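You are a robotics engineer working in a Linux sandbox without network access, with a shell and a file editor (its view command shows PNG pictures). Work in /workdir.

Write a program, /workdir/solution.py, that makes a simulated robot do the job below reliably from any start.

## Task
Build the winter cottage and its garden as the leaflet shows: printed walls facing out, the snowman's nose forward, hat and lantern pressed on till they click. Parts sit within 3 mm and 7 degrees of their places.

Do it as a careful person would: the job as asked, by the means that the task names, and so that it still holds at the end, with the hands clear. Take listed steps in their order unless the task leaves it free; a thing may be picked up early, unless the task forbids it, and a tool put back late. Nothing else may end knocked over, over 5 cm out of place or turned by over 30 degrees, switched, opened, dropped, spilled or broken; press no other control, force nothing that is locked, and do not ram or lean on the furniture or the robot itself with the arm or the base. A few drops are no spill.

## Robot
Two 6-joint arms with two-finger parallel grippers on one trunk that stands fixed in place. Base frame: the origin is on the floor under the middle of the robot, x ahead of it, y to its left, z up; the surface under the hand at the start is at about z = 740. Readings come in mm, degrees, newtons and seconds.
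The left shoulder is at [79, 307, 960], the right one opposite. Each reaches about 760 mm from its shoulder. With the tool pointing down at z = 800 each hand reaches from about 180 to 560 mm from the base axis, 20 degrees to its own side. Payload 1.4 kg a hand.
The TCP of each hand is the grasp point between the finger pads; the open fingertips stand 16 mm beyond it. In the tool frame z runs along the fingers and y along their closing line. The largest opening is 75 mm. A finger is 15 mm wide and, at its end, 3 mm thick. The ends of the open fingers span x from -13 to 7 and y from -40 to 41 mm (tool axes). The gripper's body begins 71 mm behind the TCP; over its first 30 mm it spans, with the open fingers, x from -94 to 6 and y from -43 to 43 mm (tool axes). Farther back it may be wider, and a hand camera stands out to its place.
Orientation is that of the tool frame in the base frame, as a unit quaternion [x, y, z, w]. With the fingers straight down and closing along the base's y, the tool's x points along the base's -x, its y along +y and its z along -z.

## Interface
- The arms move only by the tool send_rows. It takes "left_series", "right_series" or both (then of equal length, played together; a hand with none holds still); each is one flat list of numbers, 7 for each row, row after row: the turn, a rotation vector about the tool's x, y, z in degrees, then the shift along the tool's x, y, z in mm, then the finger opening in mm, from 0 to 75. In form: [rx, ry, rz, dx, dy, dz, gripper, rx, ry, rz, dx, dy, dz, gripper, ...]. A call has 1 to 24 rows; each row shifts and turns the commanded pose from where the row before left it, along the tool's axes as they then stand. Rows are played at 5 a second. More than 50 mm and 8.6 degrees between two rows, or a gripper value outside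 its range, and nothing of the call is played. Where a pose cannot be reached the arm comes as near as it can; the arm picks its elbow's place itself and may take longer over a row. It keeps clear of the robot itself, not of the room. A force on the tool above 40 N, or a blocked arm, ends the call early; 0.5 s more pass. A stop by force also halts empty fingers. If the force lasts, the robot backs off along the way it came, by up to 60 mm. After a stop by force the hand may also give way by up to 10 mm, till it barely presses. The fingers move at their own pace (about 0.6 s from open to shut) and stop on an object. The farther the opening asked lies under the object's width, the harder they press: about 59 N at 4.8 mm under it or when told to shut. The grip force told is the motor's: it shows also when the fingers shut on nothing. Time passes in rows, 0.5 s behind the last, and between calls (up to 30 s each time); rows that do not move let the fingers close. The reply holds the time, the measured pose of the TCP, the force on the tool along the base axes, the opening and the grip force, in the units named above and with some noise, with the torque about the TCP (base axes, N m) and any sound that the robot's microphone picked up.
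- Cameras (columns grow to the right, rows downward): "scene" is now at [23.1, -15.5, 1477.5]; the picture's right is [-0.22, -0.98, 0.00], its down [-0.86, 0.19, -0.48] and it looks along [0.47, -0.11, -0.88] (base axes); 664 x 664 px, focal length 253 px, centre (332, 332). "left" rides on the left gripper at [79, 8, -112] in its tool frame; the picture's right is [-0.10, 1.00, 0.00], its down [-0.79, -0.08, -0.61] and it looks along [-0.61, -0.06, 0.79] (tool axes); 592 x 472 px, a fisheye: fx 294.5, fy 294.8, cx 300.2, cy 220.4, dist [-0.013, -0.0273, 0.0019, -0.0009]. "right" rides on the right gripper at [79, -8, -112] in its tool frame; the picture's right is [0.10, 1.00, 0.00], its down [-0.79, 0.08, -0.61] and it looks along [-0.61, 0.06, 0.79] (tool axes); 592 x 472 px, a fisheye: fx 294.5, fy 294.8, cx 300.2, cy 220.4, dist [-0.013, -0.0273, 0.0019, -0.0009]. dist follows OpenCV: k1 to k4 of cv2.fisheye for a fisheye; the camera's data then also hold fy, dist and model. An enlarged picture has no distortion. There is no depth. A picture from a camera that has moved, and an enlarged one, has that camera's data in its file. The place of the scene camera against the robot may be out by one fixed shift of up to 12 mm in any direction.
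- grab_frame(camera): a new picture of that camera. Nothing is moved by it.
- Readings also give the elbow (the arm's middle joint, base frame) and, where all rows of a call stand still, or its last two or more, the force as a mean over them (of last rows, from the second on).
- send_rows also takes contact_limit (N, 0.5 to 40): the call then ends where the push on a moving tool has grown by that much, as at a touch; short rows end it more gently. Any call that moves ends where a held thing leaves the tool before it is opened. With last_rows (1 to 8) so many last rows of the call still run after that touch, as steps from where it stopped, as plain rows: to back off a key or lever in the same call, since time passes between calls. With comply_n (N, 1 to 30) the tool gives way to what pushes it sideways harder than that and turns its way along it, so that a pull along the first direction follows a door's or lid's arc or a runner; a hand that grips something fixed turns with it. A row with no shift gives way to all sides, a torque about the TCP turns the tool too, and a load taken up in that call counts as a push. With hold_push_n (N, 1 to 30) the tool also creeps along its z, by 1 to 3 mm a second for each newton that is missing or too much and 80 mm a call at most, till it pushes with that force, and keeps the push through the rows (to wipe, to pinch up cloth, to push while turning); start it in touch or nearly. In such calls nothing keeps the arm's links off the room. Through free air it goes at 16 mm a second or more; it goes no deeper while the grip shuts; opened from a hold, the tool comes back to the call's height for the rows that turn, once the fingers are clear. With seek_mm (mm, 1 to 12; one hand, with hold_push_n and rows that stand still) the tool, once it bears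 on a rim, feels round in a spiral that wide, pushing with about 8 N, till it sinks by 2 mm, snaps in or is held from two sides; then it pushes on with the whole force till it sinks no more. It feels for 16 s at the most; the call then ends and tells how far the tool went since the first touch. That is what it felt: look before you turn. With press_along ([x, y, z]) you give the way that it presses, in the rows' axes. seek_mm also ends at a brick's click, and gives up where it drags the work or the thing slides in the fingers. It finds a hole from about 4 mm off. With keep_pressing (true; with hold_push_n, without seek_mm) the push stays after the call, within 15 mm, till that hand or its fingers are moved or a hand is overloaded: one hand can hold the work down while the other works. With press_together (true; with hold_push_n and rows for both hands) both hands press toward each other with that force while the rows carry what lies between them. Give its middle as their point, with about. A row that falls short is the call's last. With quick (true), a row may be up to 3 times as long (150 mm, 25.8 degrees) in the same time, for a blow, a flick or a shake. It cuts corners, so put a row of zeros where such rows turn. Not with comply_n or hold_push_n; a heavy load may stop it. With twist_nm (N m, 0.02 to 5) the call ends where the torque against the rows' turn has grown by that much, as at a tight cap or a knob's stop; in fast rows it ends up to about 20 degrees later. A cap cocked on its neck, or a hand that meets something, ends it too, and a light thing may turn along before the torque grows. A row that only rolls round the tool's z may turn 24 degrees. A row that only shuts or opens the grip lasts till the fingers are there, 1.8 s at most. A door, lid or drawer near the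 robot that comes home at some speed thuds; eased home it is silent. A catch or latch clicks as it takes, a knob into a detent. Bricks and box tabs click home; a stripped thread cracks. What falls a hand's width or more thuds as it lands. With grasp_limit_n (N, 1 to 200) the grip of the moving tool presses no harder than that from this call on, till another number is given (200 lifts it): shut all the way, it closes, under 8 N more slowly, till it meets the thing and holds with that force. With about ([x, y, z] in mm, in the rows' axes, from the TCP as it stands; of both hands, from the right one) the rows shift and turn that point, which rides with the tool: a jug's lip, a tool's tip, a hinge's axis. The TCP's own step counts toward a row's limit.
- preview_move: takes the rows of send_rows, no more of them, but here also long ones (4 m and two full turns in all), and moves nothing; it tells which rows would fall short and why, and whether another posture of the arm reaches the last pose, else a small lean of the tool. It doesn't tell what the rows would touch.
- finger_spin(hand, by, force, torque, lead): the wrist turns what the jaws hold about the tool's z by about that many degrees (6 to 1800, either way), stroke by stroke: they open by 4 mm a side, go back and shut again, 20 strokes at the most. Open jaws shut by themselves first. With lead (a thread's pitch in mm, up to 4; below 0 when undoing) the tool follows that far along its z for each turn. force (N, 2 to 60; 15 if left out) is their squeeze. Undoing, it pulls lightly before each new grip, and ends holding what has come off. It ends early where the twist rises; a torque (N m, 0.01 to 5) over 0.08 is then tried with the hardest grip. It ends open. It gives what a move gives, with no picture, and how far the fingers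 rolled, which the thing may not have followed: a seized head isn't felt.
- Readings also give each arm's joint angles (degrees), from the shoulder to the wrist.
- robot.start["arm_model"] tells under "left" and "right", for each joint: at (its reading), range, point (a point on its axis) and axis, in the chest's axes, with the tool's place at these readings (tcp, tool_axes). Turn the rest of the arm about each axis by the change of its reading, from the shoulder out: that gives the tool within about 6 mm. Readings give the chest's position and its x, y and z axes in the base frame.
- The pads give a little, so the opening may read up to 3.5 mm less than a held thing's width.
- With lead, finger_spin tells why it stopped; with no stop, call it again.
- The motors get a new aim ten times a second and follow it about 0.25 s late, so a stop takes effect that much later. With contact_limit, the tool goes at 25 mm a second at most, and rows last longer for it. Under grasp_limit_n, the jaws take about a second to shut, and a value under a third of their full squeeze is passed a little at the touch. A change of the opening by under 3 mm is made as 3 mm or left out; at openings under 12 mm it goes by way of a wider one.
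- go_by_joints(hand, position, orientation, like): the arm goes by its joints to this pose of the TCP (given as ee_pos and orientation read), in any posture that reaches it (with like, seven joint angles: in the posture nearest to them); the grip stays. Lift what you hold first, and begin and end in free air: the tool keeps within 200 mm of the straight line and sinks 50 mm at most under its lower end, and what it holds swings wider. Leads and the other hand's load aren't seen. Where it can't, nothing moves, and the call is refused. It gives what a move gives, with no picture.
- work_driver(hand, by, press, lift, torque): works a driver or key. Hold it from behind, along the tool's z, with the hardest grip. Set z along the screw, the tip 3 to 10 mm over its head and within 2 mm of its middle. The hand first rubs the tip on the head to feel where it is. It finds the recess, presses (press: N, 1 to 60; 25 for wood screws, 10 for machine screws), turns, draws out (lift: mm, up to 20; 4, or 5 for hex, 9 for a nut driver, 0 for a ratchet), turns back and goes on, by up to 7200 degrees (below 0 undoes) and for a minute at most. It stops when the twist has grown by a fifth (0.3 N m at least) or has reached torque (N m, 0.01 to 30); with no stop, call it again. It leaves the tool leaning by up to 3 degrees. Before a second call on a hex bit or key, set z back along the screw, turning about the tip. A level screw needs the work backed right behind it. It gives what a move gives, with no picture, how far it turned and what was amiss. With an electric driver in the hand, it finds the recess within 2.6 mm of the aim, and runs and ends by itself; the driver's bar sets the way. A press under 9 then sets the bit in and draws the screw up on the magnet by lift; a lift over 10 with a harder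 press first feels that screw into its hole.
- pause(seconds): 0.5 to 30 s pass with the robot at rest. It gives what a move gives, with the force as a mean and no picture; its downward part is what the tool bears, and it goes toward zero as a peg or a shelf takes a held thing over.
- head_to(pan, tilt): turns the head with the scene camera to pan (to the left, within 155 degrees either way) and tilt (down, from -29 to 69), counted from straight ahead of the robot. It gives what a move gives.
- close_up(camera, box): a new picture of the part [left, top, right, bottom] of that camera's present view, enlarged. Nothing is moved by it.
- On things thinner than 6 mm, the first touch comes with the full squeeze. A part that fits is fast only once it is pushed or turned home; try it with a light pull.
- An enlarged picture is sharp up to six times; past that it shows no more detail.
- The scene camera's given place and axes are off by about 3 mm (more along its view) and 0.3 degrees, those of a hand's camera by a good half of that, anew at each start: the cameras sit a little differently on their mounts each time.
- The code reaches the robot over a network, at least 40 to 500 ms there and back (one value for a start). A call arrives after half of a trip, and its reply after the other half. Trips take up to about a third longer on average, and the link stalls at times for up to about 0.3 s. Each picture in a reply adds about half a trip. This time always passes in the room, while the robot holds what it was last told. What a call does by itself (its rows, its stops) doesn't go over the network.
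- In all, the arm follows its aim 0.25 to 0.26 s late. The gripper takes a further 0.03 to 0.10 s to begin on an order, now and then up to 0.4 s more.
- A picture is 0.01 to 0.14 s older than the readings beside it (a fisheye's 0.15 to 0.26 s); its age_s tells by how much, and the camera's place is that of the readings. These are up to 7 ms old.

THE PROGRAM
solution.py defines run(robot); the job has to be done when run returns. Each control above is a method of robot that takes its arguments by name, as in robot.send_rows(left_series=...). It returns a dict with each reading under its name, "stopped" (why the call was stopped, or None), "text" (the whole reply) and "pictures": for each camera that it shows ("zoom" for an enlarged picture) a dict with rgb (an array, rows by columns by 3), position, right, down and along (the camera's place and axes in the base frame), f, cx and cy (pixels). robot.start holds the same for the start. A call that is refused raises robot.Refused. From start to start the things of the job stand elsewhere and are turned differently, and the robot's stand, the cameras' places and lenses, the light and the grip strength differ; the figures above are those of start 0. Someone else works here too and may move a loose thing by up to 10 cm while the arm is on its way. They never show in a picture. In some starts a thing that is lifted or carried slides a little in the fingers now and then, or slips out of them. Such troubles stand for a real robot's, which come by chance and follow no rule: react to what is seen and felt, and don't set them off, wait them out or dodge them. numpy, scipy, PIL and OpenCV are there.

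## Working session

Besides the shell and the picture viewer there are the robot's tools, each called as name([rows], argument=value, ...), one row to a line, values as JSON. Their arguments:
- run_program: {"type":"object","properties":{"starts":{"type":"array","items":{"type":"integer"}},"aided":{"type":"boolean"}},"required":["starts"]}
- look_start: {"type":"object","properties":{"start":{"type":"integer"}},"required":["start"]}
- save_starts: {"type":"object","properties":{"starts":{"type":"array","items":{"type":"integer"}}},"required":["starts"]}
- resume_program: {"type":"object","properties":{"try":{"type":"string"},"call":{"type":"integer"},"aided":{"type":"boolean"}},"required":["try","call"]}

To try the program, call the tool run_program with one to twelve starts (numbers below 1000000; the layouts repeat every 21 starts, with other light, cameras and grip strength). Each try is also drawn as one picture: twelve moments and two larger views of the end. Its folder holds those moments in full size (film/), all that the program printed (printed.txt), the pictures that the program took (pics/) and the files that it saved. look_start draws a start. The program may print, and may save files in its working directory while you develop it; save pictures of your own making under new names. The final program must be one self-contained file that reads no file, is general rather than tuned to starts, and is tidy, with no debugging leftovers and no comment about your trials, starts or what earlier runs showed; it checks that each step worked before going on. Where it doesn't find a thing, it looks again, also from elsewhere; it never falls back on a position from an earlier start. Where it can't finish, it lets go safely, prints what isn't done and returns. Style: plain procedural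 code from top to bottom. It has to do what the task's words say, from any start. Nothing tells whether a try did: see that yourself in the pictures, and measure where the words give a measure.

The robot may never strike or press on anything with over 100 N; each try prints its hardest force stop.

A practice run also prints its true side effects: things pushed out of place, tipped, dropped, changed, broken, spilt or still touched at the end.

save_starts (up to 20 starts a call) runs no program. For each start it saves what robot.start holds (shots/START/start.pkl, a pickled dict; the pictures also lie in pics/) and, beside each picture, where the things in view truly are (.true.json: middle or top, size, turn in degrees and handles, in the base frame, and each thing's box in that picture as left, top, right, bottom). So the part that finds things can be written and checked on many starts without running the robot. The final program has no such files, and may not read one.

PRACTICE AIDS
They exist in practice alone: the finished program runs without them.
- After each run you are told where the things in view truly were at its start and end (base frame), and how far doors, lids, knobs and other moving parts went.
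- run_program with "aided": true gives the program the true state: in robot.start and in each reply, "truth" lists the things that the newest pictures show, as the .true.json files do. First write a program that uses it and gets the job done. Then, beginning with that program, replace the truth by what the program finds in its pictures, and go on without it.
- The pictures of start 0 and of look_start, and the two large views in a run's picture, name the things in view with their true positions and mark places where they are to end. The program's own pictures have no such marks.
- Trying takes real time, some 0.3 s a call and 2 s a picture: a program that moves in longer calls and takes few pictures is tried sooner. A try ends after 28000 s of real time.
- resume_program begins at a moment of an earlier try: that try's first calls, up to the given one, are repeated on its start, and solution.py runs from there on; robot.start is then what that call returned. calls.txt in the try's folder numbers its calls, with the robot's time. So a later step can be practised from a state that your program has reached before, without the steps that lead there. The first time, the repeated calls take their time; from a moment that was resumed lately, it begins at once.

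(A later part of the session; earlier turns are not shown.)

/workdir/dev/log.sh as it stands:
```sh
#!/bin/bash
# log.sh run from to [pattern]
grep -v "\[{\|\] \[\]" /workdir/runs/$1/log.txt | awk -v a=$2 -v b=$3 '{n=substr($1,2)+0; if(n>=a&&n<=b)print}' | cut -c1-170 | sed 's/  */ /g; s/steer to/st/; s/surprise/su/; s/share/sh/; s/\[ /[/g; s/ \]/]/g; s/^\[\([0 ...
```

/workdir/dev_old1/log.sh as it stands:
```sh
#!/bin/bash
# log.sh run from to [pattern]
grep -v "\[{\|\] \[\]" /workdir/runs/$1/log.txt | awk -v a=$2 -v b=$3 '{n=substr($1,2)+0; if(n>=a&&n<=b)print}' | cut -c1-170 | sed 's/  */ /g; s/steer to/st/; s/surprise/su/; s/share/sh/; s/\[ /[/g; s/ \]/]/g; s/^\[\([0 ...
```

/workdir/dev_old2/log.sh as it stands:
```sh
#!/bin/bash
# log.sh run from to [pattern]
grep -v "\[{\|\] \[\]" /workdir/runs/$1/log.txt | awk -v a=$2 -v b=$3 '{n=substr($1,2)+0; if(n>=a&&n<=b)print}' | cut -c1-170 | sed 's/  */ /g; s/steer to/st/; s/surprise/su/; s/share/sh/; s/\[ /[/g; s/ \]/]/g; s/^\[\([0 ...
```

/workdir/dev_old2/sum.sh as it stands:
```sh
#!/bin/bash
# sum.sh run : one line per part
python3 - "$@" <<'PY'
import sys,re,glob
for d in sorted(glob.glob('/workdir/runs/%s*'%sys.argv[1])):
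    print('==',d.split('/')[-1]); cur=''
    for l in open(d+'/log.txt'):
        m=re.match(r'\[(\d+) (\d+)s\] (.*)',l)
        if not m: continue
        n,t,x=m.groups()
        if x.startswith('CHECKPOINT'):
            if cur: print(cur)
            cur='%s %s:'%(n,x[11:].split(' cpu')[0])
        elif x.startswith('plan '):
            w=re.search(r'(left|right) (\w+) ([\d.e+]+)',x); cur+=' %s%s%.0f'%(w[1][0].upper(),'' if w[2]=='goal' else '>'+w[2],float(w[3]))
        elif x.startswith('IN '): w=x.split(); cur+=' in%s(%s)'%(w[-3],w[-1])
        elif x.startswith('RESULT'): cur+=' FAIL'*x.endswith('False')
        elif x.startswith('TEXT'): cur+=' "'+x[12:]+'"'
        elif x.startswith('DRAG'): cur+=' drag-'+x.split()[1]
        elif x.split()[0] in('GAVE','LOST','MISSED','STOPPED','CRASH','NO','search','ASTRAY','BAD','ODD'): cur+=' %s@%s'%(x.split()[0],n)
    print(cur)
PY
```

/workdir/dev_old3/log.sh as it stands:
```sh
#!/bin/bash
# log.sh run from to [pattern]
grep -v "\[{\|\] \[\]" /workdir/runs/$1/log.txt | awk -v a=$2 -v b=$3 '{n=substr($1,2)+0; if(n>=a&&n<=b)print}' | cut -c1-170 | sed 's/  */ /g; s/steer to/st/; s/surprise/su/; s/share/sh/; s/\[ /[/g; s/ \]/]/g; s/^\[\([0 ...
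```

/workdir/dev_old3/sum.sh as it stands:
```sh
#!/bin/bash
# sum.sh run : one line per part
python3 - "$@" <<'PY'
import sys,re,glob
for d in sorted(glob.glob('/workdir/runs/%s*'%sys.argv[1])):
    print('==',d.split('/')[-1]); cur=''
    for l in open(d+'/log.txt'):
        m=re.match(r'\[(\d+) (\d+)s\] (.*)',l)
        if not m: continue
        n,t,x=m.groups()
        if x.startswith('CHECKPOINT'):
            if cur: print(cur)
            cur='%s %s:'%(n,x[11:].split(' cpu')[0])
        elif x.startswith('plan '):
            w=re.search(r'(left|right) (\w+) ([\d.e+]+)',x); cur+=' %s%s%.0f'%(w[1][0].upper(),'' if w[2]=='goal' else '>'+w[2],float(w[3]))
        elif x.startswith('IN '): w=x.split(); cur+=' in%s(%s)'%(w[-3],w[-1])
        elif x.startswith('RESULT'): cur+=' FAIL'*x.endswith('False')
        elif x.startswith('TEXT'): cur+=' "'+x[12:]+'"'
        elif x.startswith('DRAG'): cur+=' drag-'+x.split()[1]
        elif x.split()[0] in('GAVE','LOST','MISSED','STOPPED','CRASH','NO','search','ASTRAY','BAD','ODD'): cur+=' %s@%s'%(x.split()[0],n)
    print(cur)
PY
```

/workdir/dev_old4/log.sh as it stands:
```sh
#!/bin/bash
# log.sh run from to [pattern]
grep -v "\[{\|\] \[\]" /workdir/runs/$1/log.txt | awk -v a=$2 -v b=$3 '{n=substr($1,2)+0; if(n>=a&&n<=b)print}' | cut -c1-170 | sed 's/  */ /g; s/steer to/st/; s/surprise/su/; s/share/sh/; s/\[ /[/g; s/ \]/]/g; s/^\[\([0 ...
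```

run_program(starts=[22,26,29,30,32,33,36,37,38,39,52,49], aided=true)

```text
start 22: the program ran to its end; ended at 1586 s after 810 calls; force stops 0; side effects: none; picture: runs/029_start22/film.png
truly, at the start (base frame, mm): snowy garden base middle [503.0, -128.0, 749.0], turned -87.0 degrees; door gable middle [568.0, 189.0, 800.0], turned -89.0 degrees; window gable middle [608.0, 189.0, 800.0], turned -89.0 degrees; side wall middle [488.0, 188.0, 780.0], turned -89.0 degrees; side wall middle [528.0, 188.0, 780.0], turned -89.0 degrees; picket fence middle [489.0, 84.0, 767.0], turned -89.0 degrees; picket fence middle [529.0, 84.0, 767.0], turned -89.0 degrees; picket fence middle [569.0, 85.0, 767.0], turned -89.0 degrees; picket fence middle [609.0, 85.0, 767.0], turned -89.0 degrees; cottage roof middle [381.0, 185.0, 778.0], turned 125.0 degrees; battery tea light middle [346.0, 5.0, 758.0], turned -36.0 degrees; green paper tree middle [655.0, -512.0, 788.0], turned -41.0 degrees; teal paper tree middle [663.0, -372.0, 779.0], turned 60.0 degrees; gold paper tree middle [444.0, -515.0, 770.0], turned 63.0 degrees; snowman body middle [655.0, -264.0, 772.0], turned 173.0 degrees; snowman head middle [367.0, -106.0, 749.0], turned -27.0 degrees
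truly, at the end (base frame, mm): snowy garden base middle [494.0, -128.0, 749.0], turned -88.0 degrees; door gable middle [494.0, -128.0, 802.0], turned -88.0 degrees; window gable middle [563.0, -125.0, 802.0], turned 92.0 degrees; side wall middle [530.0, -165.0, 782.0], turned 2.0 degrees; side wall middle [527.0, -88.0, 782.0], turned -178.0 degrees; picket fence middle [464.0, -246.0, 769.0], turned -178.0 degrees; picket fence middle [456.0, -12.0, 769.0], turned 2.0 degrees; picket fence middle [420.0, -199.0, 769.0], turned -88.0 degrees; picket fence middle [415.0, -63.0, 769.0], turned -87.0 degrees; cottage roof middle [528.0, -127.0, 844.0], turned 92.0 degrees; green paper tree middle [546.0, -33.0, 796.0], turned -29.0 degrees; teal paper tree middle [553.0, -220.0, 787.0], turned 113.0 degrees; gold paper tree middle [474.0, -51.0, 778.0], turned 176.0 degrees; snowman body middle [463.0, -199.0, 780.0], turned -164.0 degrees; snowman head middle [459.0, -199.0, 797.0], turned -87.0 degrees; lamp post middle [455.0, -91.0, 783.0], turned -35.0 degrees
every part was seen in its place

start 26: the program ran to its end; ended at 1503 s after 822 calls; force stops 0; side effects: none; picture: runs/029_start26/film.png
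truly, at the start (base frame, mm): snowy garden base middle [442.0, -62.0, 749.0], turned -92.0 degrees; door gable middle [530.0, 253.0, 800.0], turned -100.0 degrees; window gable middle [570.0, 246.0, 800.0], turned -100.0 degrees; side wall middle [452.0, 266.0, 780.0], turned -100.0 degrees; side wall middle [491.0, 260.0, 780.0], turned -100.0 degrees; picket fence middle [434.0, 164.0, 767.0], turned -100.0 degrees; picket fence middle [473.0, 157.0, 767.0], turned -100.0 degrees; picket fence middle [513.0, 150.0, 767.0], turned -100.0 degrees; picket fence middle [552.0, 144.0, 767.0], turned -100.0 degrees; cottage roof middle [332.0, 156.0, 778.0], turned -78.0 degrees; battery tea light middle [363.0, 258.0, 758.0], turned -21.0 degrees; green paper tree middle [553.0, -461.0, 788.0], turned 92.0 degrees; teal paper tree middle [550.0, -315.0, 784.0], turned -90.0 degrees; gold paper tree middle [624.0, -358.0, 770.0], turned -139.0 degrees; snowman body middle [360.0, -351.0, 755.0], turned -154.0 degrees; snowman head middle [300.0, 32.0, 749.0], turned -21.0 degrees
truly, at the end (base frame, mm): snowy garden base middle [442.0, -62.0, 749.0], turned -92.0 degrees; door gable middle [442.0, -62.0, 802.0], turned -91.0 degrees; side wall middle [478.0, -24.0, 782.0], turned 178.0 degrees; picket fence middle [405.0, -178.0, 769.0], turned 178.0 degrees; picket fence middle [411.0, 56.0, 769.0], turned -1.0 degrees; picket fence middle [364.0, -128.0, 769.0], turned -92.0 degrees; picket fence middle [367.0, 8.0, 769.0], turned -91.0 degrees; cottage roof middle [475.0, -63.0, 844.0], turned -91.0 degrees; green paper tree middle [500.0, 31.0, 796.0], turned 110.0 degrees; teal paper tree middle [495.0, -157.0, 787.0], turned -92.0 degrees; gold paper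 tree middle [428.0, 16.0, 778.0], turned -160.0 degrees; snowman body middle [406.0, -131.0, 780.0], turned -45.0 degrees; snowman head middle [403.0, -131.0, 797.0], turned -92.0 degrees; lamp post middle [318.0, -203.0, 775.0], turned 122.0 degrees; gate post middle [366.0, -37.0, 775.0], turned -2.0 degrees; gate post middle [365.0, -83.0, 775.0], turned -2.0 degrees
not done: lamp post, lantern

start 29: the program ran to its end; ended at 2668 s after 1124 calls; force stops 0; side effects: none; picture: runs/029_start29/film.png
truly, at the start (base frame, mm): snowy garden base middle [453.0, -69.0, 749.0], turned -98.0 degrees; door gable middle [502.0, 267.0, 800.0], turned -92.0 degrees; window gable middle [542.0, 265.0, 800.0], turned -92.0 degrees; side wall middle [422.0, 269.0, 780.0], turned -92.0 degrees; side wall middle [462.0, 268.0, 780.0], turned -92.0 degrees; picket fence middle [419.0, 165.0, 767.0], turned -92.0 degrees; picket fence middle [459.0, 164.0, 767.0], turned -92.0 degrees; picket fence middle [499.0, 163.0, 767.0], turned -92.0 degrees; picket fence middle [539.0, 161.0, 767.0], turned -92.0 degrees; cottage roof middle [269.0, 182.0, 778.0], turned -98.0 degrees; battery tea light middle [280.0, -51.0, 758.0], turned 91.0 degrees; green paper tree middle [500.0, -257.0, 793.0], turned -91.0 degrees; teal paper tree middle [280.0, -379.0, 779.0], turned 113.0 degrees; gold paper tree middle [604.0, -338.0, 770.0], turned -33.0 degrees; snowman body middle [561.0, -467.0, 772.0], turned -115.0 degrees; snowman head middle [241.0, -258.0, 749.0], turned -7.0 degrees
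truly, at the end (base frame, mm): snowy garden base middle [448.0, -66.0, 749.0], turned -96.0 degrees; door gable middle [448.0, -66.0, 802.0], turned -97.0 degrees; window gable middle [543.0, -87.0, 757.0], turned 105.0 degrees; side wall middle [418.0, -28.0, 759.0], turned 83.0 degrees; side wall middle [487.0, -31.0, 782.0], turned 174.0 degrees; picket fence middle [401.0, -179.0, 769.0], turned 174.0 degrees; picket fence middle [426.0, 54.0, 769.0], turned -6.0 degrees; picket fence middle [365.0, -125.0, 769.0], turned -96.0 degrees; picket fence middle [379.0, 10.0, 769.0], turned -96.0 degrees; cottage roof middle [269.0, 182.0, 778.0], turned -98.0 degrees; green paper tree middle [514.0, 21.0, 796.0], turned -57.0 degrees; teal paper tree middle [492.0, -166.0, 787.0], turned 148.0 degrees; gold paper tree middle [440.0, 13.0, 778.0], turned -20.0 degrees; snowman body middle [406.0, -132.0, 780.0], turned -91.0 degrees; snowman head middle [403.0, -132.0, 797.0], turned -96.0 degrees; lamp post middle [270.0, 67.0, 775.0], turned 136.0 degrees
not done: window gable, side wall 1, roof, lamp post, lantern

start 30: the program ran to its end; ended at 1788 s after 961 calls; force stops 0; side effects: none; picture: runs/029_start30/film.png
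truly, at the start (base frame, mm): snowy garden base middle [490.0, -67.0, 749.0], turned -89.0 degrees; door gable middle [517.0, 263.0, 800.0], turned -87.0 degrees; window gable middle [557.0, 265.0, 800.0], turned -87.0 degrees; side wall middle [437.0, 258.0, 780.0], turned -87.0 degrees; side wall middle [477.0, 260.0, 780.0], turned -87.0 degrees; picket fence middle [443.0, 154.0, 767.0], turned -87.0 degrees; picket fence middle [483.0, 157.0, 767.0], turned -87.0 degrees; picket fence middle [523.0, 159.0, 767.0], turned -87.0 degrees; picket fence middle [563.0, 161.0, 767.0], turned -87.0 degrees; cottage roof middle [312.0, 247.0, 778.0], turned 22.0 degrees; battery tea light middle [313.0, 55.0, 758.0], turned 103.0 degrees; green paper tree middle [347.0, -266.0, 788.0], turned 134.0 degrees; teal paper tree middle [342.0, -185.0, 779.0], turned -93.0 degrees; gold paper tree middle [604.0, -296.0, 770.0], turned -110.0 degrees; snowman body middle [679.0, -373.0, 772.0], turned -16.0 degrees; snowman head middle [318.0, -42.0, 749.0], turned -162.0 degrees
truly, at the end (base frame, mm): snowy garden base middle [490.0, -67.0, 749.0], turned -89.0 degrees; door gable middle [490.0, -66.0, 802.0], turned -89.0 degrees; window gable middle [559.0, -65.0, 802.0], turned 91.0 degrees; side wall middle [524.0, -27.0, 782.0], turned -179.0 degrees; picket fence middle [458.0, -184.0, 769.0], turned 1.0 degrees; picket fence middle [453.0, 50.0, 769.0], turned 2.0 degrees; picket fence middle [415.0, -136.0, 769.0], turned -89.0 degrees; picket fence middle [412.0, 0.0, 769.0], turned -88.0 degrees; cottage roof middle [523.0, -66.0, 844.0], turned 91.0 degrees; green paper tree middle [544.0, 28.0, 796.0], turned 165.0 degrees; teal paper tree middle [547.0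, -159.0, 787.0], turned -102.0 degrees; gold paper tree middle [472.0, 10.0, 778.0], turned -149.0 degrees; snowman body middle [458.0, -137.0, 780.0], turned 15.0 degrees; snowman head middle [454.0, -137.0, 797.0], turned -90.0 degrees; lamp post middle [452.0, -29.0, 783.0], turned 62.0 degrees; gate post middle [413.0, -45.0, 775.0], turned -89.0 degrees
every part was seen in its place

start 32: the program ran to its end; ended at 1759 s after 826 calls; force stops 0; side effects: none; picture: runs/029_start32/film.png
truly, at the start (base frame, mm): snowy garden base middle [499.0, -114.0, 749.0], turned -85.0 degrees; door gable middle [541.0, 226.0, 800.0], turned -89.0 degrees; window gable middle [581.0, 226.0, 800.0], turned -89.0 degrees; side wall middle [461.0, 225.0, 780.0], turned -89.0 degrees; side wall middle [501.0, 225.0, 780.0], turned -89.0 degrees; picket fence middle [462.0, 121.0, 767.0], turned -89.0 degrees; picket fence middle [502.0, 121.0, 767.0], turned -89.0 degrees; picket fence middle [542.0, 122.0, 767.0], turned -89.0 degrees; picket fence middle [582.0, 122.0, 767.0], turned -89.0 degrees; cottage roof middle [357.0, 184.0, 778.0], turned -54.0 degrees; battery tea light middle [356.0, -203.0, 758.0], turned -56.0 degrees; green paper tree middle [603.0, -487.0, 788.0], turned 81.0 degrees; teal paper tree middle [261.0, -239.0, 779.0], turned 88.0 degrees; gold paper tree middle [492.0, -512.0, 770.0], turned 159.0 degrees; snowman body middle [623.0, -321.0, 772.0], turned 96.0 degrees; snowman head middle [362.0, -365.0, 749.0], turned 28.0 degrees
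truly, at the end (base frame, mm): snowy garden base middle [499.0, -114.0, 749.0], turned -85.0 degrees; door gable middle [500.0, -114.0, 802.0], turned -85.0 degrees; window gable middle [568.0, -108.0, 802.0], turned 95.0 degrees; side wall middle [538.0, -149.0, 782.0], turned 5.0 degrees; side wall middle [531.0, -72.0, 782.0], turned -175.0 degrees; picket fence middle [476.0, -233.0, 769.0], turned -175.0 degrees; picket fence middle [455.0, 0.0, 769.0], turned 5.0 degrees; picket fence middle [429.0, -188.0, 769.0], turned -85.0 degrees; picket fence middle [418.0, -53.0, 769.0], turned -84.0 degrees; cottage roof middle [535.0, -111.0, 844.0], turned -85.0 degrees; green paper tree middle [547.0, -16.0, 796.0], turned 106.0 degrees; teal paper tree middle [563.0, -203.0, 787.0], turned 44.0 degrees; gold paper tree middle [477.0, -38.0, 778.0], turned -86.0 degrees; snowman body middle [471.0, -187.0, 780.0], turned 143.0 degrees; snowman head middle [468.0, -187.0, 797.0], turned -83.0 degrees; lamp post middle [458.0, -80.0, 783.0], turned 116.0 degrees
every part was seen in its place

start 33: the program ran to its end; ended at 2122 s after 1001 calls; force stops 0; side effects: none; picture: runs/029_start33/film.png
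truly, at the start (base frame, mm): snowy garden base middle [475.0, -145.0, 749.0], turned -87.0 degrees; door gable middle [523.0, 171.0, 800.0], turned -89.0 degrees; window gable middle [563.0, 172.0, 800.0], turned -89.0 degrees; side wall middle [443.0, 170.0, 780.0], turned -89.0 degrees; side wall middle [483.0, 170.0, 780.0], turned -89.0 degrees; picket fence middle [445.0, 66.0, 767.0], turned -89.0 degrees; picket fence middle [485.0, 66.0, 767.0], turned -89.0 degrees; picket fence middle [525.0, 67.0, 767.0], turned -89.0 degrees; picket fence middle [565.0, 68.0, 767.0], turned -89.0 degrees; cottage roof middle [327.0, 119.0, 778.0], turned -118.0 degrees; battery tea light middle [271.0, -36.0, 758.0], turned 167.0 degrees; green paper tree middle [612.0, -340.0, 788.0], turned -116.0 degrees; teal paper tree middle [365.0, -347.0, 779.0], turned 107.0 degrees; gold paper tree middle [309.0, -276.0, 770.0], turned -118.0 degrees; snowman body middle [713.0, -483.0, 772.0], turned -114.0 degrees; snowman head middle [612.0, -200.0, 749.0], turned 154.0 degrees
truly, at the end (base frame, mm): snowy garden base middle [475.0, -145.0, 749.0], turned -87.0 degrees; door gable middle [472.0, -145.0, 802.0], turned -87.0 degrees; window gable middle [587.0, 162.0, 800.0], turned -96.0 degrees; side wall middle [511.0, -182.0, 782.0], turned 3.0 degrees; side wall middle [508.0, -105.0, 782.0], turned -177.0 degrees; picket fence middle [447.0, -264.0, 769.0], turned -177.0 degrees; picket fence middle [434.0, -30.0, 769.0], turned 3.0 degrees; picket fence middle [402.0, -216.0, 769.0], turned -87.0 degrees; picket fence middle [395.0, -81.0, 769.0], turned -87.0 degrees; cottage roof middle [327.0, 119.0, 778.0], turned -118.0 degrees; green paper tree middle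 [526.0, -49.0, 796.0], turned -83.0 degrees; teal paper tree middle [535.0, -236.0, 787.0], turned 131.0 degrees; gold paper tree middle [454.0, -68.0, 778.0], turned -55.0 degrees; snowman body middle [451.0, -217.0, 782.0], turned -79.0 degrees; snowman head middle [453.0, -217.0, 799.0], turned -83.0 degrees; lamp post middle [435.0, -109.0, 783.0], turned -62.0 degrees
not done: window gable, roof, snowman head

start 36: the program ran to its end; ended at 1920 s after 1010 calls; force stops 5, the hardest at 40 N; side effects: none; picture: runs/029_start36/film.png
truly, at the start (base frame, mm): snowy garden base middle [489.0, -45.0, 749.0], turned -92.0 degrees; door gable middle [511.0, 255.0, 800.0], turned -88.0 degrees; window gable middle [551.0, 256.0, 800.0], turned -88.0 degrees; side wall middle [431.0, 253.0, 780.0], turned -88.0 degrees; side wall middle [471.0, 254.0, 780.0], turned -88.0 degrees; picket fence middle [434.0, 149.0, 767.0], turned -88.0 degrees; picket fence middle [474.0, 150.0, 767.0], turned -88.0 degrees; picket fence middle [514.0, 151.0, 767.0], turned -88.0 degrees; picket fence middle [554.0, 152.0, 767.0], turned -88.0 degrees; cottage roof middle [332.0, 194.0, 778.0], turned -66.0 degrees; battery tea light middle [296.0, -11.0, 758.0], turned 107.0 degrees; green paper tree middle [346.0, -323.0, 788.0], turned 42.0 degrees; teal paper tree middle [360.0, -245.0, 779.0], turned -71.0 degrees; gold paper tree middle [563.0, -472.0, 770.0], turned 128.0 degrees; snowman body middle [675.0, -349.0, 772.0], turned 51.0 degrees; snowman head middle [267.0, 49.0, 749.0], turned 136.0 degrees
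truly, at the end (base frame, mm): snowy garden base middle [489.0, -45.0, 749.0], turned -92.0 degrees; door gable middle [489.0, -46.0, 802.0], turned -92.0 degrees; side wall middle [525.0, -8.0, 782.0], turned 178.0 degrees; picket fence middle [451.0, -161.0, 769.0], turned -2.0 degrees; picket fence middle [459.0, 73.0, 769.0], turned -2.0 degrees; picket fence middle [411.0, -110.0, 769.0], turned -92.0 degrees; picket fence middle [415.0, 25.0, 769.0], turned -92.0 degrees; cottage roof middle [524.0, -47.0, 844.0], turned -92.0 degrees; green paper tree middle [547.0, 47.0, 796.0], turned -29.0 degrees; teal paper tree middle [542.0, -142.0, 787.0], turned -83.0 degrees; gold paper tree middle [475.0, 33.0, 778.0], turned 116.0 degrees; snowman body middle [453.0, -115.0, 780.0], turned 51.0 degrees; snowman head middle [450.0, -115.0, 797.0], turned -92.0 degrees; lamp post middle [453.0, -6.0, 783.0], turned 43.0 degrees; gate post middle [414.0, -20.0, 775.0], turned -92.0 degrees; gate post middle [412.0, -66.0, 775.0], turned -3.0 degrees
every part was seen in its place

start 37: the program ran to its end; ended at 1453 s after 766 calls; force stops 0; side effects: none; picture: runs/029_start37/film.png
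truly, at the start (base frame, mm): snowy garden base middle [438.0, 4.0, 749.0], turned -91.0 degrees; door gable middle [522.0, 303.0, 800.0], turned -91.0 degrees; window gable middle [562.0, 302.0, 800.0], turned -91.0 degrees; side wall middle [442.0, 305.0, 780.0], turned -91.0 degrees; side wall middle [482.0, 304.0, 780.0], turned -91.0 degrees; picket fence middle [440.0, 201.0, 767.0], turned -91.0 degrees; picket fence middle [480.0, 200.0, 767.0], turned -91.0 degrees; picket fence middle [520.0, 199.0, 767.0], turned -91.0 degrees; picket fence middle [560.0, 198.0, 767.0], turned -91.0 degrees; cottage roof middle [323.0, 234.0, 778.0], turned -118.0 degrees; battery tea light middle [285.0, -152.0, 758.0], turned -152.0 degrees; green paper tree middle [271.0, -224.0, 788.0], turned -51.0 degrees; teal paper tree middle [550.0, -265.0, 784.0], turned -90.0 degrees; gold paper tree middle [665.0, -260.0, 770.0], turned -63.0 degrees; snowman body middle [331.0, -225.0, 772.0], turned -135.0 degrees; snowman head middle [343.0, -317.0, 749.0], turned 57.0 degrees
truly, at the end (base frame, mm): snowy garden base middle [438.0, 4.0, 749.0], turned -91.0 degrees; door gable middle [438.0, 4.0, 802.0], turned -91.0 degrees; side wall middle [473.0, 41.0, 782.0], turned 179.0 degrees; picket fence middle [402.0, -113.0, 769.0], turned -1.0 degrees; picket fence middle [406.0, 121.0, 769.0], turned -1.0 degrees; picket fence middle [360.0, -62.0, 769.0], turned -92.0 degrees; picket fence middle [363.0, 73.0, 769.0], turned -91.0 degrees; cottage roof middle [473.0, 3.0, 844.0], turned -91.0 degrees; green paper tree middle [496.0, 97.0, 796.0], turned 37.0 degrees; teal paper tree middle [492.0, -92.0, 787.0], turned -102.0 degrees; gold paper tree middle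 [423.0, 81.0, 778.0], turned -96.0 degrees; snowman body middle [403.0, -66.0, 780.0], turned -116.0 degrees; snowman head middle [400.0, -66.0, 797.0], turned -92.0 degrees; lamp post middle [401.0, 42.0, 783.0], turned 150.0 degrees; gate post middle [362.0, 28.0, 775.0], turned -1.0 degrees; gate post middle [361.0, -18.0, 775.0], turned -1.0 degrees
every part was seen in its place

start 38: the program ran to its end; ended at 2115 s after 1193 calls; force stops 0; side effects: none; picture: runs/029_start38/film.png
truly, at the start (base frame, mm): snowy garden base middle [497.0, -57.0, 749.0], turned -94.0 degrees; door gable middle [546.0, 263.0, 800.0], turned -94.0 degrees; window gable middle [585.0, 260.0, 800.0], turned -94.0 degrees; side wall middle [466.0, 269.0, 780.0], turned -94.0 degrees; side wall middle [506.0, 266.0, 780.0], turned -94.0 degrees; picket fence middle [458.0, 165.0, 767.0], turned -94.0 degrees; picket fence middle [498.0, 162.0, 767.0], turned -94.0 degrees; picket fence middle [538.0, 159.0, 767.0], turned -94.0 degrees; picket fence middle [578.0, 156.0, 767.0], turned -94.0 degrees; cottage roof middle [333.0, 142.0, 778.0], turned -87.0 degrees; battery tea light middle [312.0, 244.0, 758.0], turned 131.0 degrees; green paper tree middle [635.0, -456.0, 788.0], turned 63.0 degrees; teal paper tree middle [683.0, -304.0, 779.0], turned 13.0 degrees; gold paper tree middle [367.0, -413.0, 770.0], turned -18.0 degrees; snowman body middle [352.0, -191.0, 772.0], turned -147.0 degrees; snowman head middle [303.0, -84.0, 749.0], turned -112.0 degrees
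truly, at the end (base frame, mm): snowy garden base middle [497.0, -57.0, 749.0], turned -94.0 degrees; door gable middle [498.0, -57.0, 802.0], turned -94.0 degrees; side wall middle [535.0, -21.0, 782.0], turned 176.0 degrees; picket fence middle [454.0, -171.0, 769.0], turned 176.0 degrees; picket fence middle [472.0, 62.0, 769.0], turned -4.0 degrees; picket fence middle [416.0, -119.0, 769.0], turned -94.0 degrees; picket fence middle [426.0, 17.0, 769.0], turned -94.0 degrees; cottage roof middle [532.0, -60.0, 845.0], turned -94.0 degrees; green paper tree middle [608.0, -151.0, 776.0], turned -33.0 degrees; teal paper tree middle [559.0, -112.0, 767.0], turned 86.0 degrees; gold paper tree middle [510.0, 1.0, 767.0], turned -135.0 degrees; snowman body middle [458.0, -125.0, 780.0], turned -131.0 degrees; lamp post middle [462.0, -16.0, 783.0], turned -5.0 degrees; gate post middle [423.0, -29.0, 775.0], turned -94.0 degrees; gate post middle [420.0, -74.0, 775.0], turned -4.0 degrees; snowman hat middle [458.0, -125.0, 812.0], turned 61.0 degrees
not done: green tree, teal tree, gold tree

start 39: the program ran to its end; ended at 1696 s after 868 calls; force stops 0; side effects: none; picture: runs/029_start39/film.png
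truly, at the start (base frame, mm): snowy garden base middle [454.0, -72.0, 749.0], turned -94.0 degrees; door gable middle [468.0, 275.0, 800.0], turned -91.0 degrees; window gable middle [508.0, 274.0, 800.0], turned -91.0 degrees; side wall middle [388.0, 277.0, 780.0], turned -91.0 degrees; side wall middle [428.0, 276.0, 780.0], turned -91.0 degrees; picket fence middle [386.0, 173.0, 767.0], turned -91.0 degrees; picket fence middle [426.0, 172.0, 767.0], turned -91.0 degrees; picket fence middle [466.0, 171.0, 767.0], turned -91.0 degrees; picket fence middle [506.0, 170.0, 767.0], turned -91.0 degrees; cottage roof middle [262.0, 119.0, 778.0], turned -87.0 degrees; battery tea light middle [309.0, 216.0, 758.0], turned 29.0 degrees; green paper tree middle [284.0, -229.0, 788.0], turned -148.0 degrees; teal paper tree middle [268.0, -310.0, 779.0], turned 178.0 degrees; gold paper tree middle [575.0, -327.0, 770.0], turned -95.0 degrees; snowman body middle [444.0, -455.0, 772.0], turned -169.0 degrees; snowman head middle [232.0, -391.0, 749.0], turned -77.0 degrees
truly, at the end (base frame, mm): snowy garden base middle [454.0, -72.0, 749.0], turned -94.0 degrees; door gable middle [455.0, -72.0, 802.0], turned -94.0 degrees; side wall middle [492.0, -36.0, 782.0], turned 176.0 degrees; picket fence middle [412.0, -186.0, 769.0], turned 176.0 degrees; picket fence middle [429.0, 47.0, 769.0], turned -4.0 degrees; picket fence middle [374.0, -134.0, 769.0], turned -94.0 degrees; picket fence middle [383.0, 1.0, 769.0], turned -94.0 degrees; cottage roof middle [489.0, -75.0, 844.0], turned -94.0 degrees; green paper tree middle [517.0, 17.0, 796.0], turned -118.0 degrees; teal paper tree middle [503.0, -169.0, 787.0], turned -166.0 degrees; gold paper tree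 middle [444.0, 7.0, 778.0], turned -10.0 degrees; snowman body middle [415.0, -140.0, 780.0], turned -97.0 degrees; snowman head middle [403.0, -207.0, 749.0], turned 147.0 degrees; lamp post middle [419.0, -31.0, 783.0], turned -167.0 degrees; gate post middle [380.0, -44.0, 775.0], turned -94.0 degrees; gate post middle [376.0, -90.0, 775.0], turned -4.0 degrees
not done: snowman head, hat

start 52: the program ran to its end; ended at 1442 s after 772 calls; force stops 0; side effects: none; picture: runs/029_start52/film.png
truly, at the start (base frame, mm): snowy garden base middle [370.0, -60.0, 749.0], turned -90.0 degrees; door gable middle [432.0, 262.0, 800.0], turned -92.0 degrees; window gable middle [472.0, 261.0, 800.0], turned -92.0 degrees; side wall middle [352.0, 266.0, 780.0], turned -92.0 degrees; side wall middle [392.0, 264.0, 780.0], turned -92.0 degrees; picket fence middle [348.0, 162.0, 767.0], turned -92.0 degrees; picket fence middle [388.0, 160.0, 767.0], turned -92.0 degrees; picket fence middle [428.0, 159.0, 767.0], turned -92.0 degrees; picket fence middle [468.0, 157.0, 767.0], turned -92.0 degrees; cottage roof middle [223.0, 216.0, 778.0], turned 3.0 degrees; battery tea light middle [218.0, 92.0, 758.0], turned -95.0 degrees; green paper tree middle [498.0, -92.0, 788.0], turned -55.0 degrees; teal paper tree middle [577.0, -372.0, 779.0], turned -124.0 degrees; gold paper tree middle [201.0, -234.0, 770.0], turned 105.0 degrees; snowman body middle [372.0, -461.0, 772.0], turned 102.0 degrees; snowman head middle [289.0, 115.0, 749.0], turned 142.0 degrees
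truly, at the end (base frame, mm): snowy garden base middle [370.0, -60.0, 749.0], turned -90.0 degrees; door gable middle [371.0, -60.0, 802.0], turned -90.0 degrees; side wall middle [405.0, -22.0, 782.0], turned 180.0 degrees; picket fence middle [336.0, -177.0, 769.0], turned 180.0 degrees; picket fence middle [336.0, 57.0, 769.0], turned 0.0 degrees; picket fence middle [294.0, -128.0, 769.0], turned -90.0 degrees; picket fence middle [294.0, 8.0, 769.0], turned -90.0 degrees; cottage roof middle [404.0, -60.0, 844.0], turned 90.0 degrees; green paper tree middle [426.0, 34.0, 796.0], turned 45.0 degrees; teal paper tree middle [426.0, -154.0, 787.0], turned -103.0 degrees; gold paper tree middle [354.0, 17.0, 778.0], turned -154.0 degrees; snowman body middle [336.0, -129.0, 780.0], turned -176.0 degrees; snowman head middle [332.0, -129.0, 797.0], turned -91.0 degrees; lamp post middle [332.0, -22.0, 783.0], turned -46.0 degrees; gate post middle [294.0, -37.0, 775.0], turned 0.0 degrees; gate post middle [294.0, -83.0, 775.0], turned 0.0 degrees
every part was seen in its place

start 49: the program ran to its end; ended at 1643 s after 885 calls; force stops 0; side effects: none; picture: runs/029_start49/film.png
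truly, at the start (base frame, mm): snowy garden base middle [368.0, -23.0, 749.0], turned -93.0 degrees; door gable middle [442.0, 301.0, 800.0], turned -98.0 degrees; window gable middle [482.0, 296.0, 800.0], turned -98.0 degrees; side wall middle [363.0, 312.0, 780.0], turned -98.0 degrees; side wall middle [403.0, 307.0, 780.0], turned -98.0 degrees; picket fence middle [349.0, 209.0, 767.0], turned -98.0 degrees; picket fence middle [388.0, 204.0, 767.0], turned -98.0 degrees; picket fence middle [428.0, 198.0, 767.0], turned -98.0 degrees; picket fence middle [467.0, 193.0, 767.0], turned -98.0 degrees; cottage roof middle [219.0, 223.0, 778.0], turned -64.0 degrees; battery tea light middle [190.0, 113.0, 758.0], turned -1.0 degrees; green paper tree middle [198.0, -282.0, 788.0], turned 138.0 degrees; teal paper tree middle [502.0, -103.0, 779.0], turned 121.0 degrees; gold paper tree middle [275.0, -295.0, 770.0], turned -4.0 degrees; snowman body middle [507.0, -432.0, 772.0], turned -106.0 degrees; snowman head middle [220.0, -223.0, 749.0], turned 74.0 degrees
truly, at the end (base frame, mm): snowy garden base middle [368.0, -23.0, 749.0], turned -93.0 degrees; door gable middle [368.0, -23.0, 802.0], turned -93.0 degrees; side wall middle [405.0, 13.0, 782.0], turned 177.0 degrees; picket fence middle [327.0, -138.0, 769.0], turned -3.0 degrees; picket fence middle [340.0, 96.0, 769.0], turned -3.0 degrees; picket fence middle [288.0, -87.0, 769.0], turned -93.0 degrees; picket fence middle [296.0, 49.0, 769.0], turned -93.0 degrees; cottage roof middle [401.0, -25.0, 844.0], turned -93.0 degrees; green paper tree middle [429.0, 68.0, 796.0], turned -97.0 degrees; teal paper tree middle [418.0, -120.0, 787.0], turned 97.0 degrees; gold paper tree middle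 [357.0, 56.0, 778.0], turned 72.0 degrees; snowman body middle [330.0, -91.0, 780.0], turned -36.0 degrees; snowman head middle [326.0, -91.0, 797.0], turned -93.0 degrees; lamp post middle [332.0, 17.0, 783.0], turned 48.0 degrees; gate post middle [293.0, 4.0, 775.0], turned -3.0 degrees; gate post middle [290.0, -42.0, 775.0], turned -3.0 degrees
every part was seen in its place
```

```bash
cd /workdir; dev/sum.sh 029 | sed 's/ other@[0-9]*//g' | grep -v "^$" | cut -c1-230
```

```text
== 029_start22
69 door gable: L>None12 drag-rack L8 in0(0.6)
127 window gable: drag-base L>base19 in0(1.4) R6 in0(1.1)
301 roof: BAD@307 ADJUST@307 R2 in0(-0.4)
382 teal tree: R3 MISSED@391 R6 MISSED@406 R8 in0(-1.7)
810 end: 1586
== 029_start26
60 tea light: R>None13 MISSED@68 L>None13 search@84 L2 in0(-1.9)
275 roof: BAD@283 ADJUST@283 BAD@309 ADJUST@309 R2 in0(-1.5)
480 lamp post: NOPLAN@480 search@489 NOPLAN@493 FAIL
494 lantern: FAIL
531 hat: R8 MISSED@538 L9 search@554 R5 "snap" in0(-0.5)
737 review: BAD@746 R2 in0(-1.2) FAIL
822 end: 1503
== 029_start29
139 side wall 1: L>base14 in1(-0.1) R3 STOPPED@180 "thud" LOST@182 search@208 search@213 search@215 search@217 search@220 search@225 search@227 search@229 search@231 search@233 search@237 search@240 search@244 search@248 search@25
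256 side wall 2: L6 SLID@314 NODIP@326 GAVE@349 in0(-0.1) L4 in1(0.1)
399 roof: BAD@425 search@434 search@437 search@439 search@442 search@446 search@449 search@451 search@455 search@459 search@461 search@464 search@468 search@470 search@472 search@476 search@481 search@485 FAIL FAIL
567 snowman body: R1 MISSED@574 R3 in0(-1.4)
601 lamp post: R4 MISSED@609 R7 LOST@623 search@632 "thud" search@637 R20 R5 search@654 search@656 search@661 search@663 search@669 search@676 R>None31 R7 GAVE@766 L2 SLID@816 SLID@827 SLID@
866 lantern: FAIL
1077 review: FAIL FAIL
1124 end: 2668
== 029_start30
242 roof: BAD@250 ADJUST@250 BAD@281 ADJUST@281 L5 in0(-2.0)
512 snowman head: R5 in2(-0.7)
611 gate post 2: R1 in2(1.2)
707 fence 3: L4 SLID@796 GAVE@802 SLID@806 SLID@831 in4(-1.4) L10 in0(0.1)
961 end: 1788
== 029_start32
81 door gable: L>None12 drag-rack L7 in0(-0.0)
292 roof: BAD@298 ADJUST@298 R1 in0(-1.1)
640 fence 1: R3 MISSED@646 R9 in0(-0.5)
698 fence 3: L6 SLID@724 in1(2.8)
826 end: 1759
== 029_start33
78 door gable: L8 GAVE@121 in0(-0.3) R3 in0(0.0)
158 window gable: L>base22 MISSED@180 L>base30 NOPLAN@189 FAIL
290 roof: BAD@296 ADJUST@296 NOPLAN@308 FAIL FAIL
444 lantern: R10 "snap" in2(-0.9)
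696 fence 4: L>rack22 in3(1.2) L3 in0(0.9)
759 review: FAIL BAD@788 search@796 search@809 search@827 search@831 search@843 search@859 search@872
1001 end: 2122
== 029_start36
246 roof: BAD@254 ADJUST@254 BAD@278 ADJUST@278 R3 in0(-0.9)
327 green tree: R4 in1(2.6) BAD@379 L2 L4 in0(-1.1) STOPPED@405 BAD@423 search@432 search@435 search@437 search@442 search@447 search@450 search@452 search@456 search@459 search@463 search@465 search@467 search@470 search@472 sear
533 snowman body: R3 MISSED@551 R7 MISSED@559 R9 in0(-1.4)
880 review: search@892 search@895 L>None38 STOPPED@906 MISSED@907 STOPPED@908 L>None42 STOPPED@910 STOPPED@912 STOPPED@914 L>None48 L10 in0(-2.0)
1010 end: 1920
== 029_start37
133 side wall 1: L5 in2(0.2)
205 roof: L2 L2 in0(-1.5)
243 green tree: L2 MISSED@250 R4 L5 in1(0.7)
424 lantern: R>None33 MISSED@434 R>None36 R8 "snap" in0(-1.7)
487 snowman head: R10 SLID@499 SLID@502 in0(-2.5)
615 fence 2: L1 in2(0.4)
766 end: 1453
== 029_start38
73 door gable: drag-rack L6 in0(1.2)
230 side wall 2: L10 NODIP@264 NODIP@279 NODIP@294 GAVE@295 SLID@334 in3(0.3) R9 in2(1.3)
405 roof: BAD@411 ADJUST@411 R3 in0(-0.5)
489 teal tree: R4 STOPPED@502 LOST@504 search@519 R6 MISSED@532 R9 STOPPED@569 STOPPED@570 LOST@578 search@599 NOPLAN@603 FAIL
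604 gold tree: R5 R9 R5 R>None31 R8 in0(-5.5) BAD@673 search@682 R8 in0(-1.0)
1035 review: BAD@1050 search@1058 search@1067 search@1069 search@1074 search@1078 search@1081 search@1083 search@1088 search@1091 search@1094 search@1096 search@1098 search@1102 search@1104 search@1107 search@1110 search@1114 FAIL
1193 end: 2115
== 029_start39
234 roof: BAD@245 ADJUST@245 R2 in0(-0.8)
285 green tree: L2 STOPPED@299 LOST@301 search@317 R11 in0(-1.2)
469 lantern: R>None30 R8 GAVE@517 R10 "snap" in1(-2.0)
556 snowman head: R3 search@569 R3 search@584 search@586 search@593 search@597 R7 SLID@613 SLID@627 in1(0.6) BAD@654 search@663 NOPLAN@667 FAIL
668 hat: FAIL
822 review: NOPLAN@841 FAIL FAIL
868 end: 1696
== 029_start49
 search@57 search@64
240 roof: BAD@256 ADJUST@256 L1 in0(-1.5)
300 green tree: R3 SLID@339 in2(0.4)
456 lantern: R>None32 R9 NOROOM@479 R17 SLID@530 SLID@541 SLID@550 SLID@561 SLID@568 GAVE@577 SLID@581 R12 "snap" in0(-6.2) STOPPED@607
613 snowman head: R12 R7 NOROOM@620 R13 in0(-2.0)
885 end: 1643
== 029_start52
 search@62 search@69 search@74 search@82
171 side wall 1: L5 in2(-1.1)
247 roof: BAD@256 ADJUST@256 L2 in0(-1.8)
299 green tree: R3 SLID@316 in1(1.2)
772 end: 1442
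```

```bash
cd /workdir; grep -h "STOPPED" runs/029*/log.txt | cut -c1-210 | sed 's/(the readings are from after the stop).*//' ; f(){ dev/log.sh $1 $2 $3 | grep -v "^[0-9]* \(inch\|fit base\|fit holder\|fit rack\)" | cut -c1-${5:-120} | sed 's/np.float64//g' | head -$4; echo; }; f 029_start38 489 604 60
```

```text
[180 456s] STOPPED stopped in row 14 (right hand): the held thing left the tool; the commanded pose is now the measured one
[405 787s] STOPPED stopped in row 2 (left hand): the held thing left the tool; the commanded pose is now the measured one
[906 1701s] STOPPED stopped in row 6 (left hand): the force on the tool passed its limit at 40 N 
[908 1704s] STOPPED stopped in row 6 (left hand): the force on the tool passed its limit at 40 N 
[910 1711s] STOPPED stopped in row 5 (left hand): the force on the tool passed its limit at 40 N 
[912 1713s] STOPPED stopped in row 5 (left hand): the force on the tool passed its limit at 40 N 
[914 1715s] STOPPED stopped in row 5 (left hand): the force on the tool passed its limit at 40 N 
[502 875s] STOPPED stopped in row 8 (right hand): the held thing left the tool; the commanded pose is now the measured one
[569 985s] STOPPED stopped in row 5 (right hand): the held thing left the tool; the commanded pose is now the measured one
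[570 985s] STOPPED stopped (right hand): the held thing left the tool; the commanded pose is now the measured one
[1135 2012s] STOPPED stopped in row 6 (left hand): the held thing left the tool; the commanded pose is now the measured one
[299 614s] STOPPED stopped in row 15 (left hand): the held thing left the tool; the commanded pose is now the measured one
[607 1126s] STOPPED stopped in row 2 (right hand): the arm was blocked; the commanded pose is now the measured one
489 CHECKPOINT teal tree cpu 48 MB 232
489 plan teal tree right goal 3.6 [0. 65. 58. 17. 90. 0.]
492 fit teal tree sh 0.56 n 176 col 0.96 su 0.5 d [0.2 -0.3 -0.2] [-0.1 -0. -0.]
492 vs teal tree true-mine [1.8 0.7 -0.3] tilt 0/0 yaw 13/-0 foot,top [0.2 0.2]
496 gripped teal tree 22.7 15.3
497 ASTRAY right wanted [-0.5 62.8 57.4 20.6 89.5 -0.6] off [0. 0.8 -0.2 -0.4 -0. 0.] 6.0
499 ASTRAY right wanted [-0.5 62.8 57.4 20.6 89.5 -0.6] off [-0.1 0.5 -0.1 0.2 -0. 0.] 5.7
502 STOPPED stopped in row 8 (right hand): the held thing left the tool; the commanded pose is now the measured one
504 LOST teal tree 0.0
507 fit teal tree sh 0.30 n 154 col 0.21 su 1.3 d [0.9 -0.5 -0.] [0.8 1. -0.]
507 vs teal tree true-mine [12. 43.3 -20.5] tilt 101/1 yaw 86/16 foot,top [-7.8 -32.]
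510 fit teal tree sh 0.28 n 159 col 0.06 su 0.6 d [0.2 -0.3 0.] [0.1 0.2 0.]
510 vs teal tree true-mine [12.7 43.1 -20.5] tilt 101/0 yaw 86/16 foot,top [-8. -32.]
519 search teal tree None 0.18 [554.95 33.67 758.04] None
523 fit teal tree sh 0.46 n 171 col 0.31 su 1.5 d [-1.4 0.3 -0.4] [0. 0. -0.]
523 vs teal tree true-mine [15.2 -150.8 -30.2] tilt 101/0 yaw 86/-0 foot,top [-17.7 -41.7]
523 other teal tree 0.12 against 0.20 [6. 6. 0.]
523 plan teal tree right goal 6.3 [41. 66. 49. 37. 120. 44.]
529 fit teal tree sh 0.54 n 158 col 0.32 su 0.7 d [0.2 0.3 -0.] [0.2 -0. -0.]
529 vs teal tree true-mine [15. -145.1 -30.1] tilt 101/0 yaw 86/-0 foot,top [-17.6 -41.6]
529 other teal tree 0.13 against 0.23 [1. 1. 0.]
531 gripped teal tree 0.6 0.0
532 MISSED teal tree
533 ASTRAY right wanted [40.5 60. 46. 46.4 119.3 42.9] off [-0. 0.7 -0. -0. -0. -0.2] 7.0
535 ASTRAY right wanted [40.5 59.9 46. 46.4 119.3 42.9] off [-0.1 0.8 -0.4 -0.1 -0. 0.2] 5.9
536 plan teal tree right goal 9.1 [37. 67. 45. 41. 103. 24.]
539 fit teal tree sh 0.48 n 148 col 0.34 su 0.6 d [0.3 -0.6 0.1] [-0. 0. -0.]
539 vs teal tree true-mine [10.1 -140.9 -30.3] tilt 101/0 yaw 86/-0 foot,top [-17.7 -41.8]
539 other teal tree 0.18 against 0.23 [0. 0. 0.]
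544 gripped teal tree 20.5 14.8
545 ASTRAY right wanted [36. 66. 41.6 45.8 102. 22.8] off [0.1 0.6 0. -0.2 0.1 -0.1] 5.9
551 fit held teal tree sh 0.56 n 139 col 0.00 su 2.2 d [-0.8 0.3 -1.7] [0.3 0.6 -0.]
551 vs teal tree true-mine [14.1 42.8 -39.3] tilt 101/1 yaw 86/6 foot,top [-26.7 -50.8]
560 dip to [0. 0. 10. 0. 0.] off [4.6 -0.2 16.4]
561 st [4.6 -0.2 4.] off [13.6 -1. 17.2] [-5.3, -0.6, 8.6] 20.2
562 st [13.6 -1. 16.] off [20.6 -1.2 18.2] [-6.6, -2.1, 3.1] 19.8
563 ASTRAY right wanted [18.8 43.3 88.6 18.5 95.9 -0.5] off [-0. 0.2 -0.6 -0.8 -0.4 -0.2] 7.4
565 ASTRAY right wanted [18.8 43.3 88.6 18.5 95.9 -0.5] off [0. 0.1 -0.6 -0.7 -0.3 0.] 6.9
568 fit held teal tree sh 0.66 n 137 col 0.00 su 2.2 d [-0.7 -0.9 -1.6] [-0.4 0. -0.]
568 vs teal tree true-mine [6.5 38.6 -39.6] tilt 101/6 yaw 86/6 foot,top [-26.4 -50.9]
569 STOPPED stopped in row 5 (right hand): the held thing left the tool; the commanded pose is now the measured one
570 STOPPED stopped (right hand): the held thing left the tool; the commanded pose is now the measured one
571 ASTRAY right wanted [18.8 43.3 88.5 18.5 95.5 -0.9] off [0. 0.2 0.1 1. -0. -0.4] 6.5
576 dip to [0. -2. 10.9 0. -5.] off [-7.7 -2.7 -1.]
576 touch -2.5 trim [0.7 -0.1 -2.4]
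577 st [0. 0. 4.] off [-13.2 -1.3 -13.] [2.5, 1.8, 1.3] 0.0
578 st [-13.2 -1.3 16.] off [-14. -2. 8.6] [4.6, 1.2, -2.1] 0.0
578 LOST teal tree 0.0
579 ASTRAY right wanted [9.9 38.4 95.9 22. 72.2 -33.5] off [-0.1 0.8 0.2 0. -0. -0.] 8.3
581 ASTRAY right wanted [9.9 38.4 95.9 22.1 72.2 -33.5] off [-0.1 0.9 -0.2 0.2 -0.2 -0.] 5.7
584 fit teal tree sh 0.33 n 155 col 0.18 su 0.9 d [-0.4 0.4 0.] [-0.6 -0.6 0.]
584 vs teal tree true-mine [13.3 42.3 -20.5] tilt 101/1 yaw 86/6 foot,top [-7.9 -32.]
585 ASTRAY right wanted [9.4 23.8 121. -0.2 77.3 19.5] off [0. 0.4 0.6 -0.1 -0.3 -0.2] 7.2
587 ASTRAY right wanted [9.4 23.8 121. -0.2 77.3 19.6] off [0.1 0.4 0.5 0.1 -0.3 -0.2] 7.5
590 fit teal tree sh 0.37 n 157 col 0.11 su 1.0 d [-0.3 -0.5 -0.3] [0.5 -0.3 -0.]
590 vs teal tree true-mine [13.1 43.2 -20.2] tilt 101/1 yaw 86/6 foot,top [-7.6 -31.7]
599 search teal tree None 0.21 [536.57 -87.57 775.34] None
603 fit teal tree sh 0.41 n 125 col 0.60 su 1.4 d [-0.4 -0.3 -0.] [-0. -0.1 7.4]
603 vs teal tree true-mine [-7.9 -3. -1.8] tilt 101/99 yaw 86/153 foot,top [-18.1 9.7]
603 other teal tree 0.21 against 0.36 [71. 4. 144.]
```

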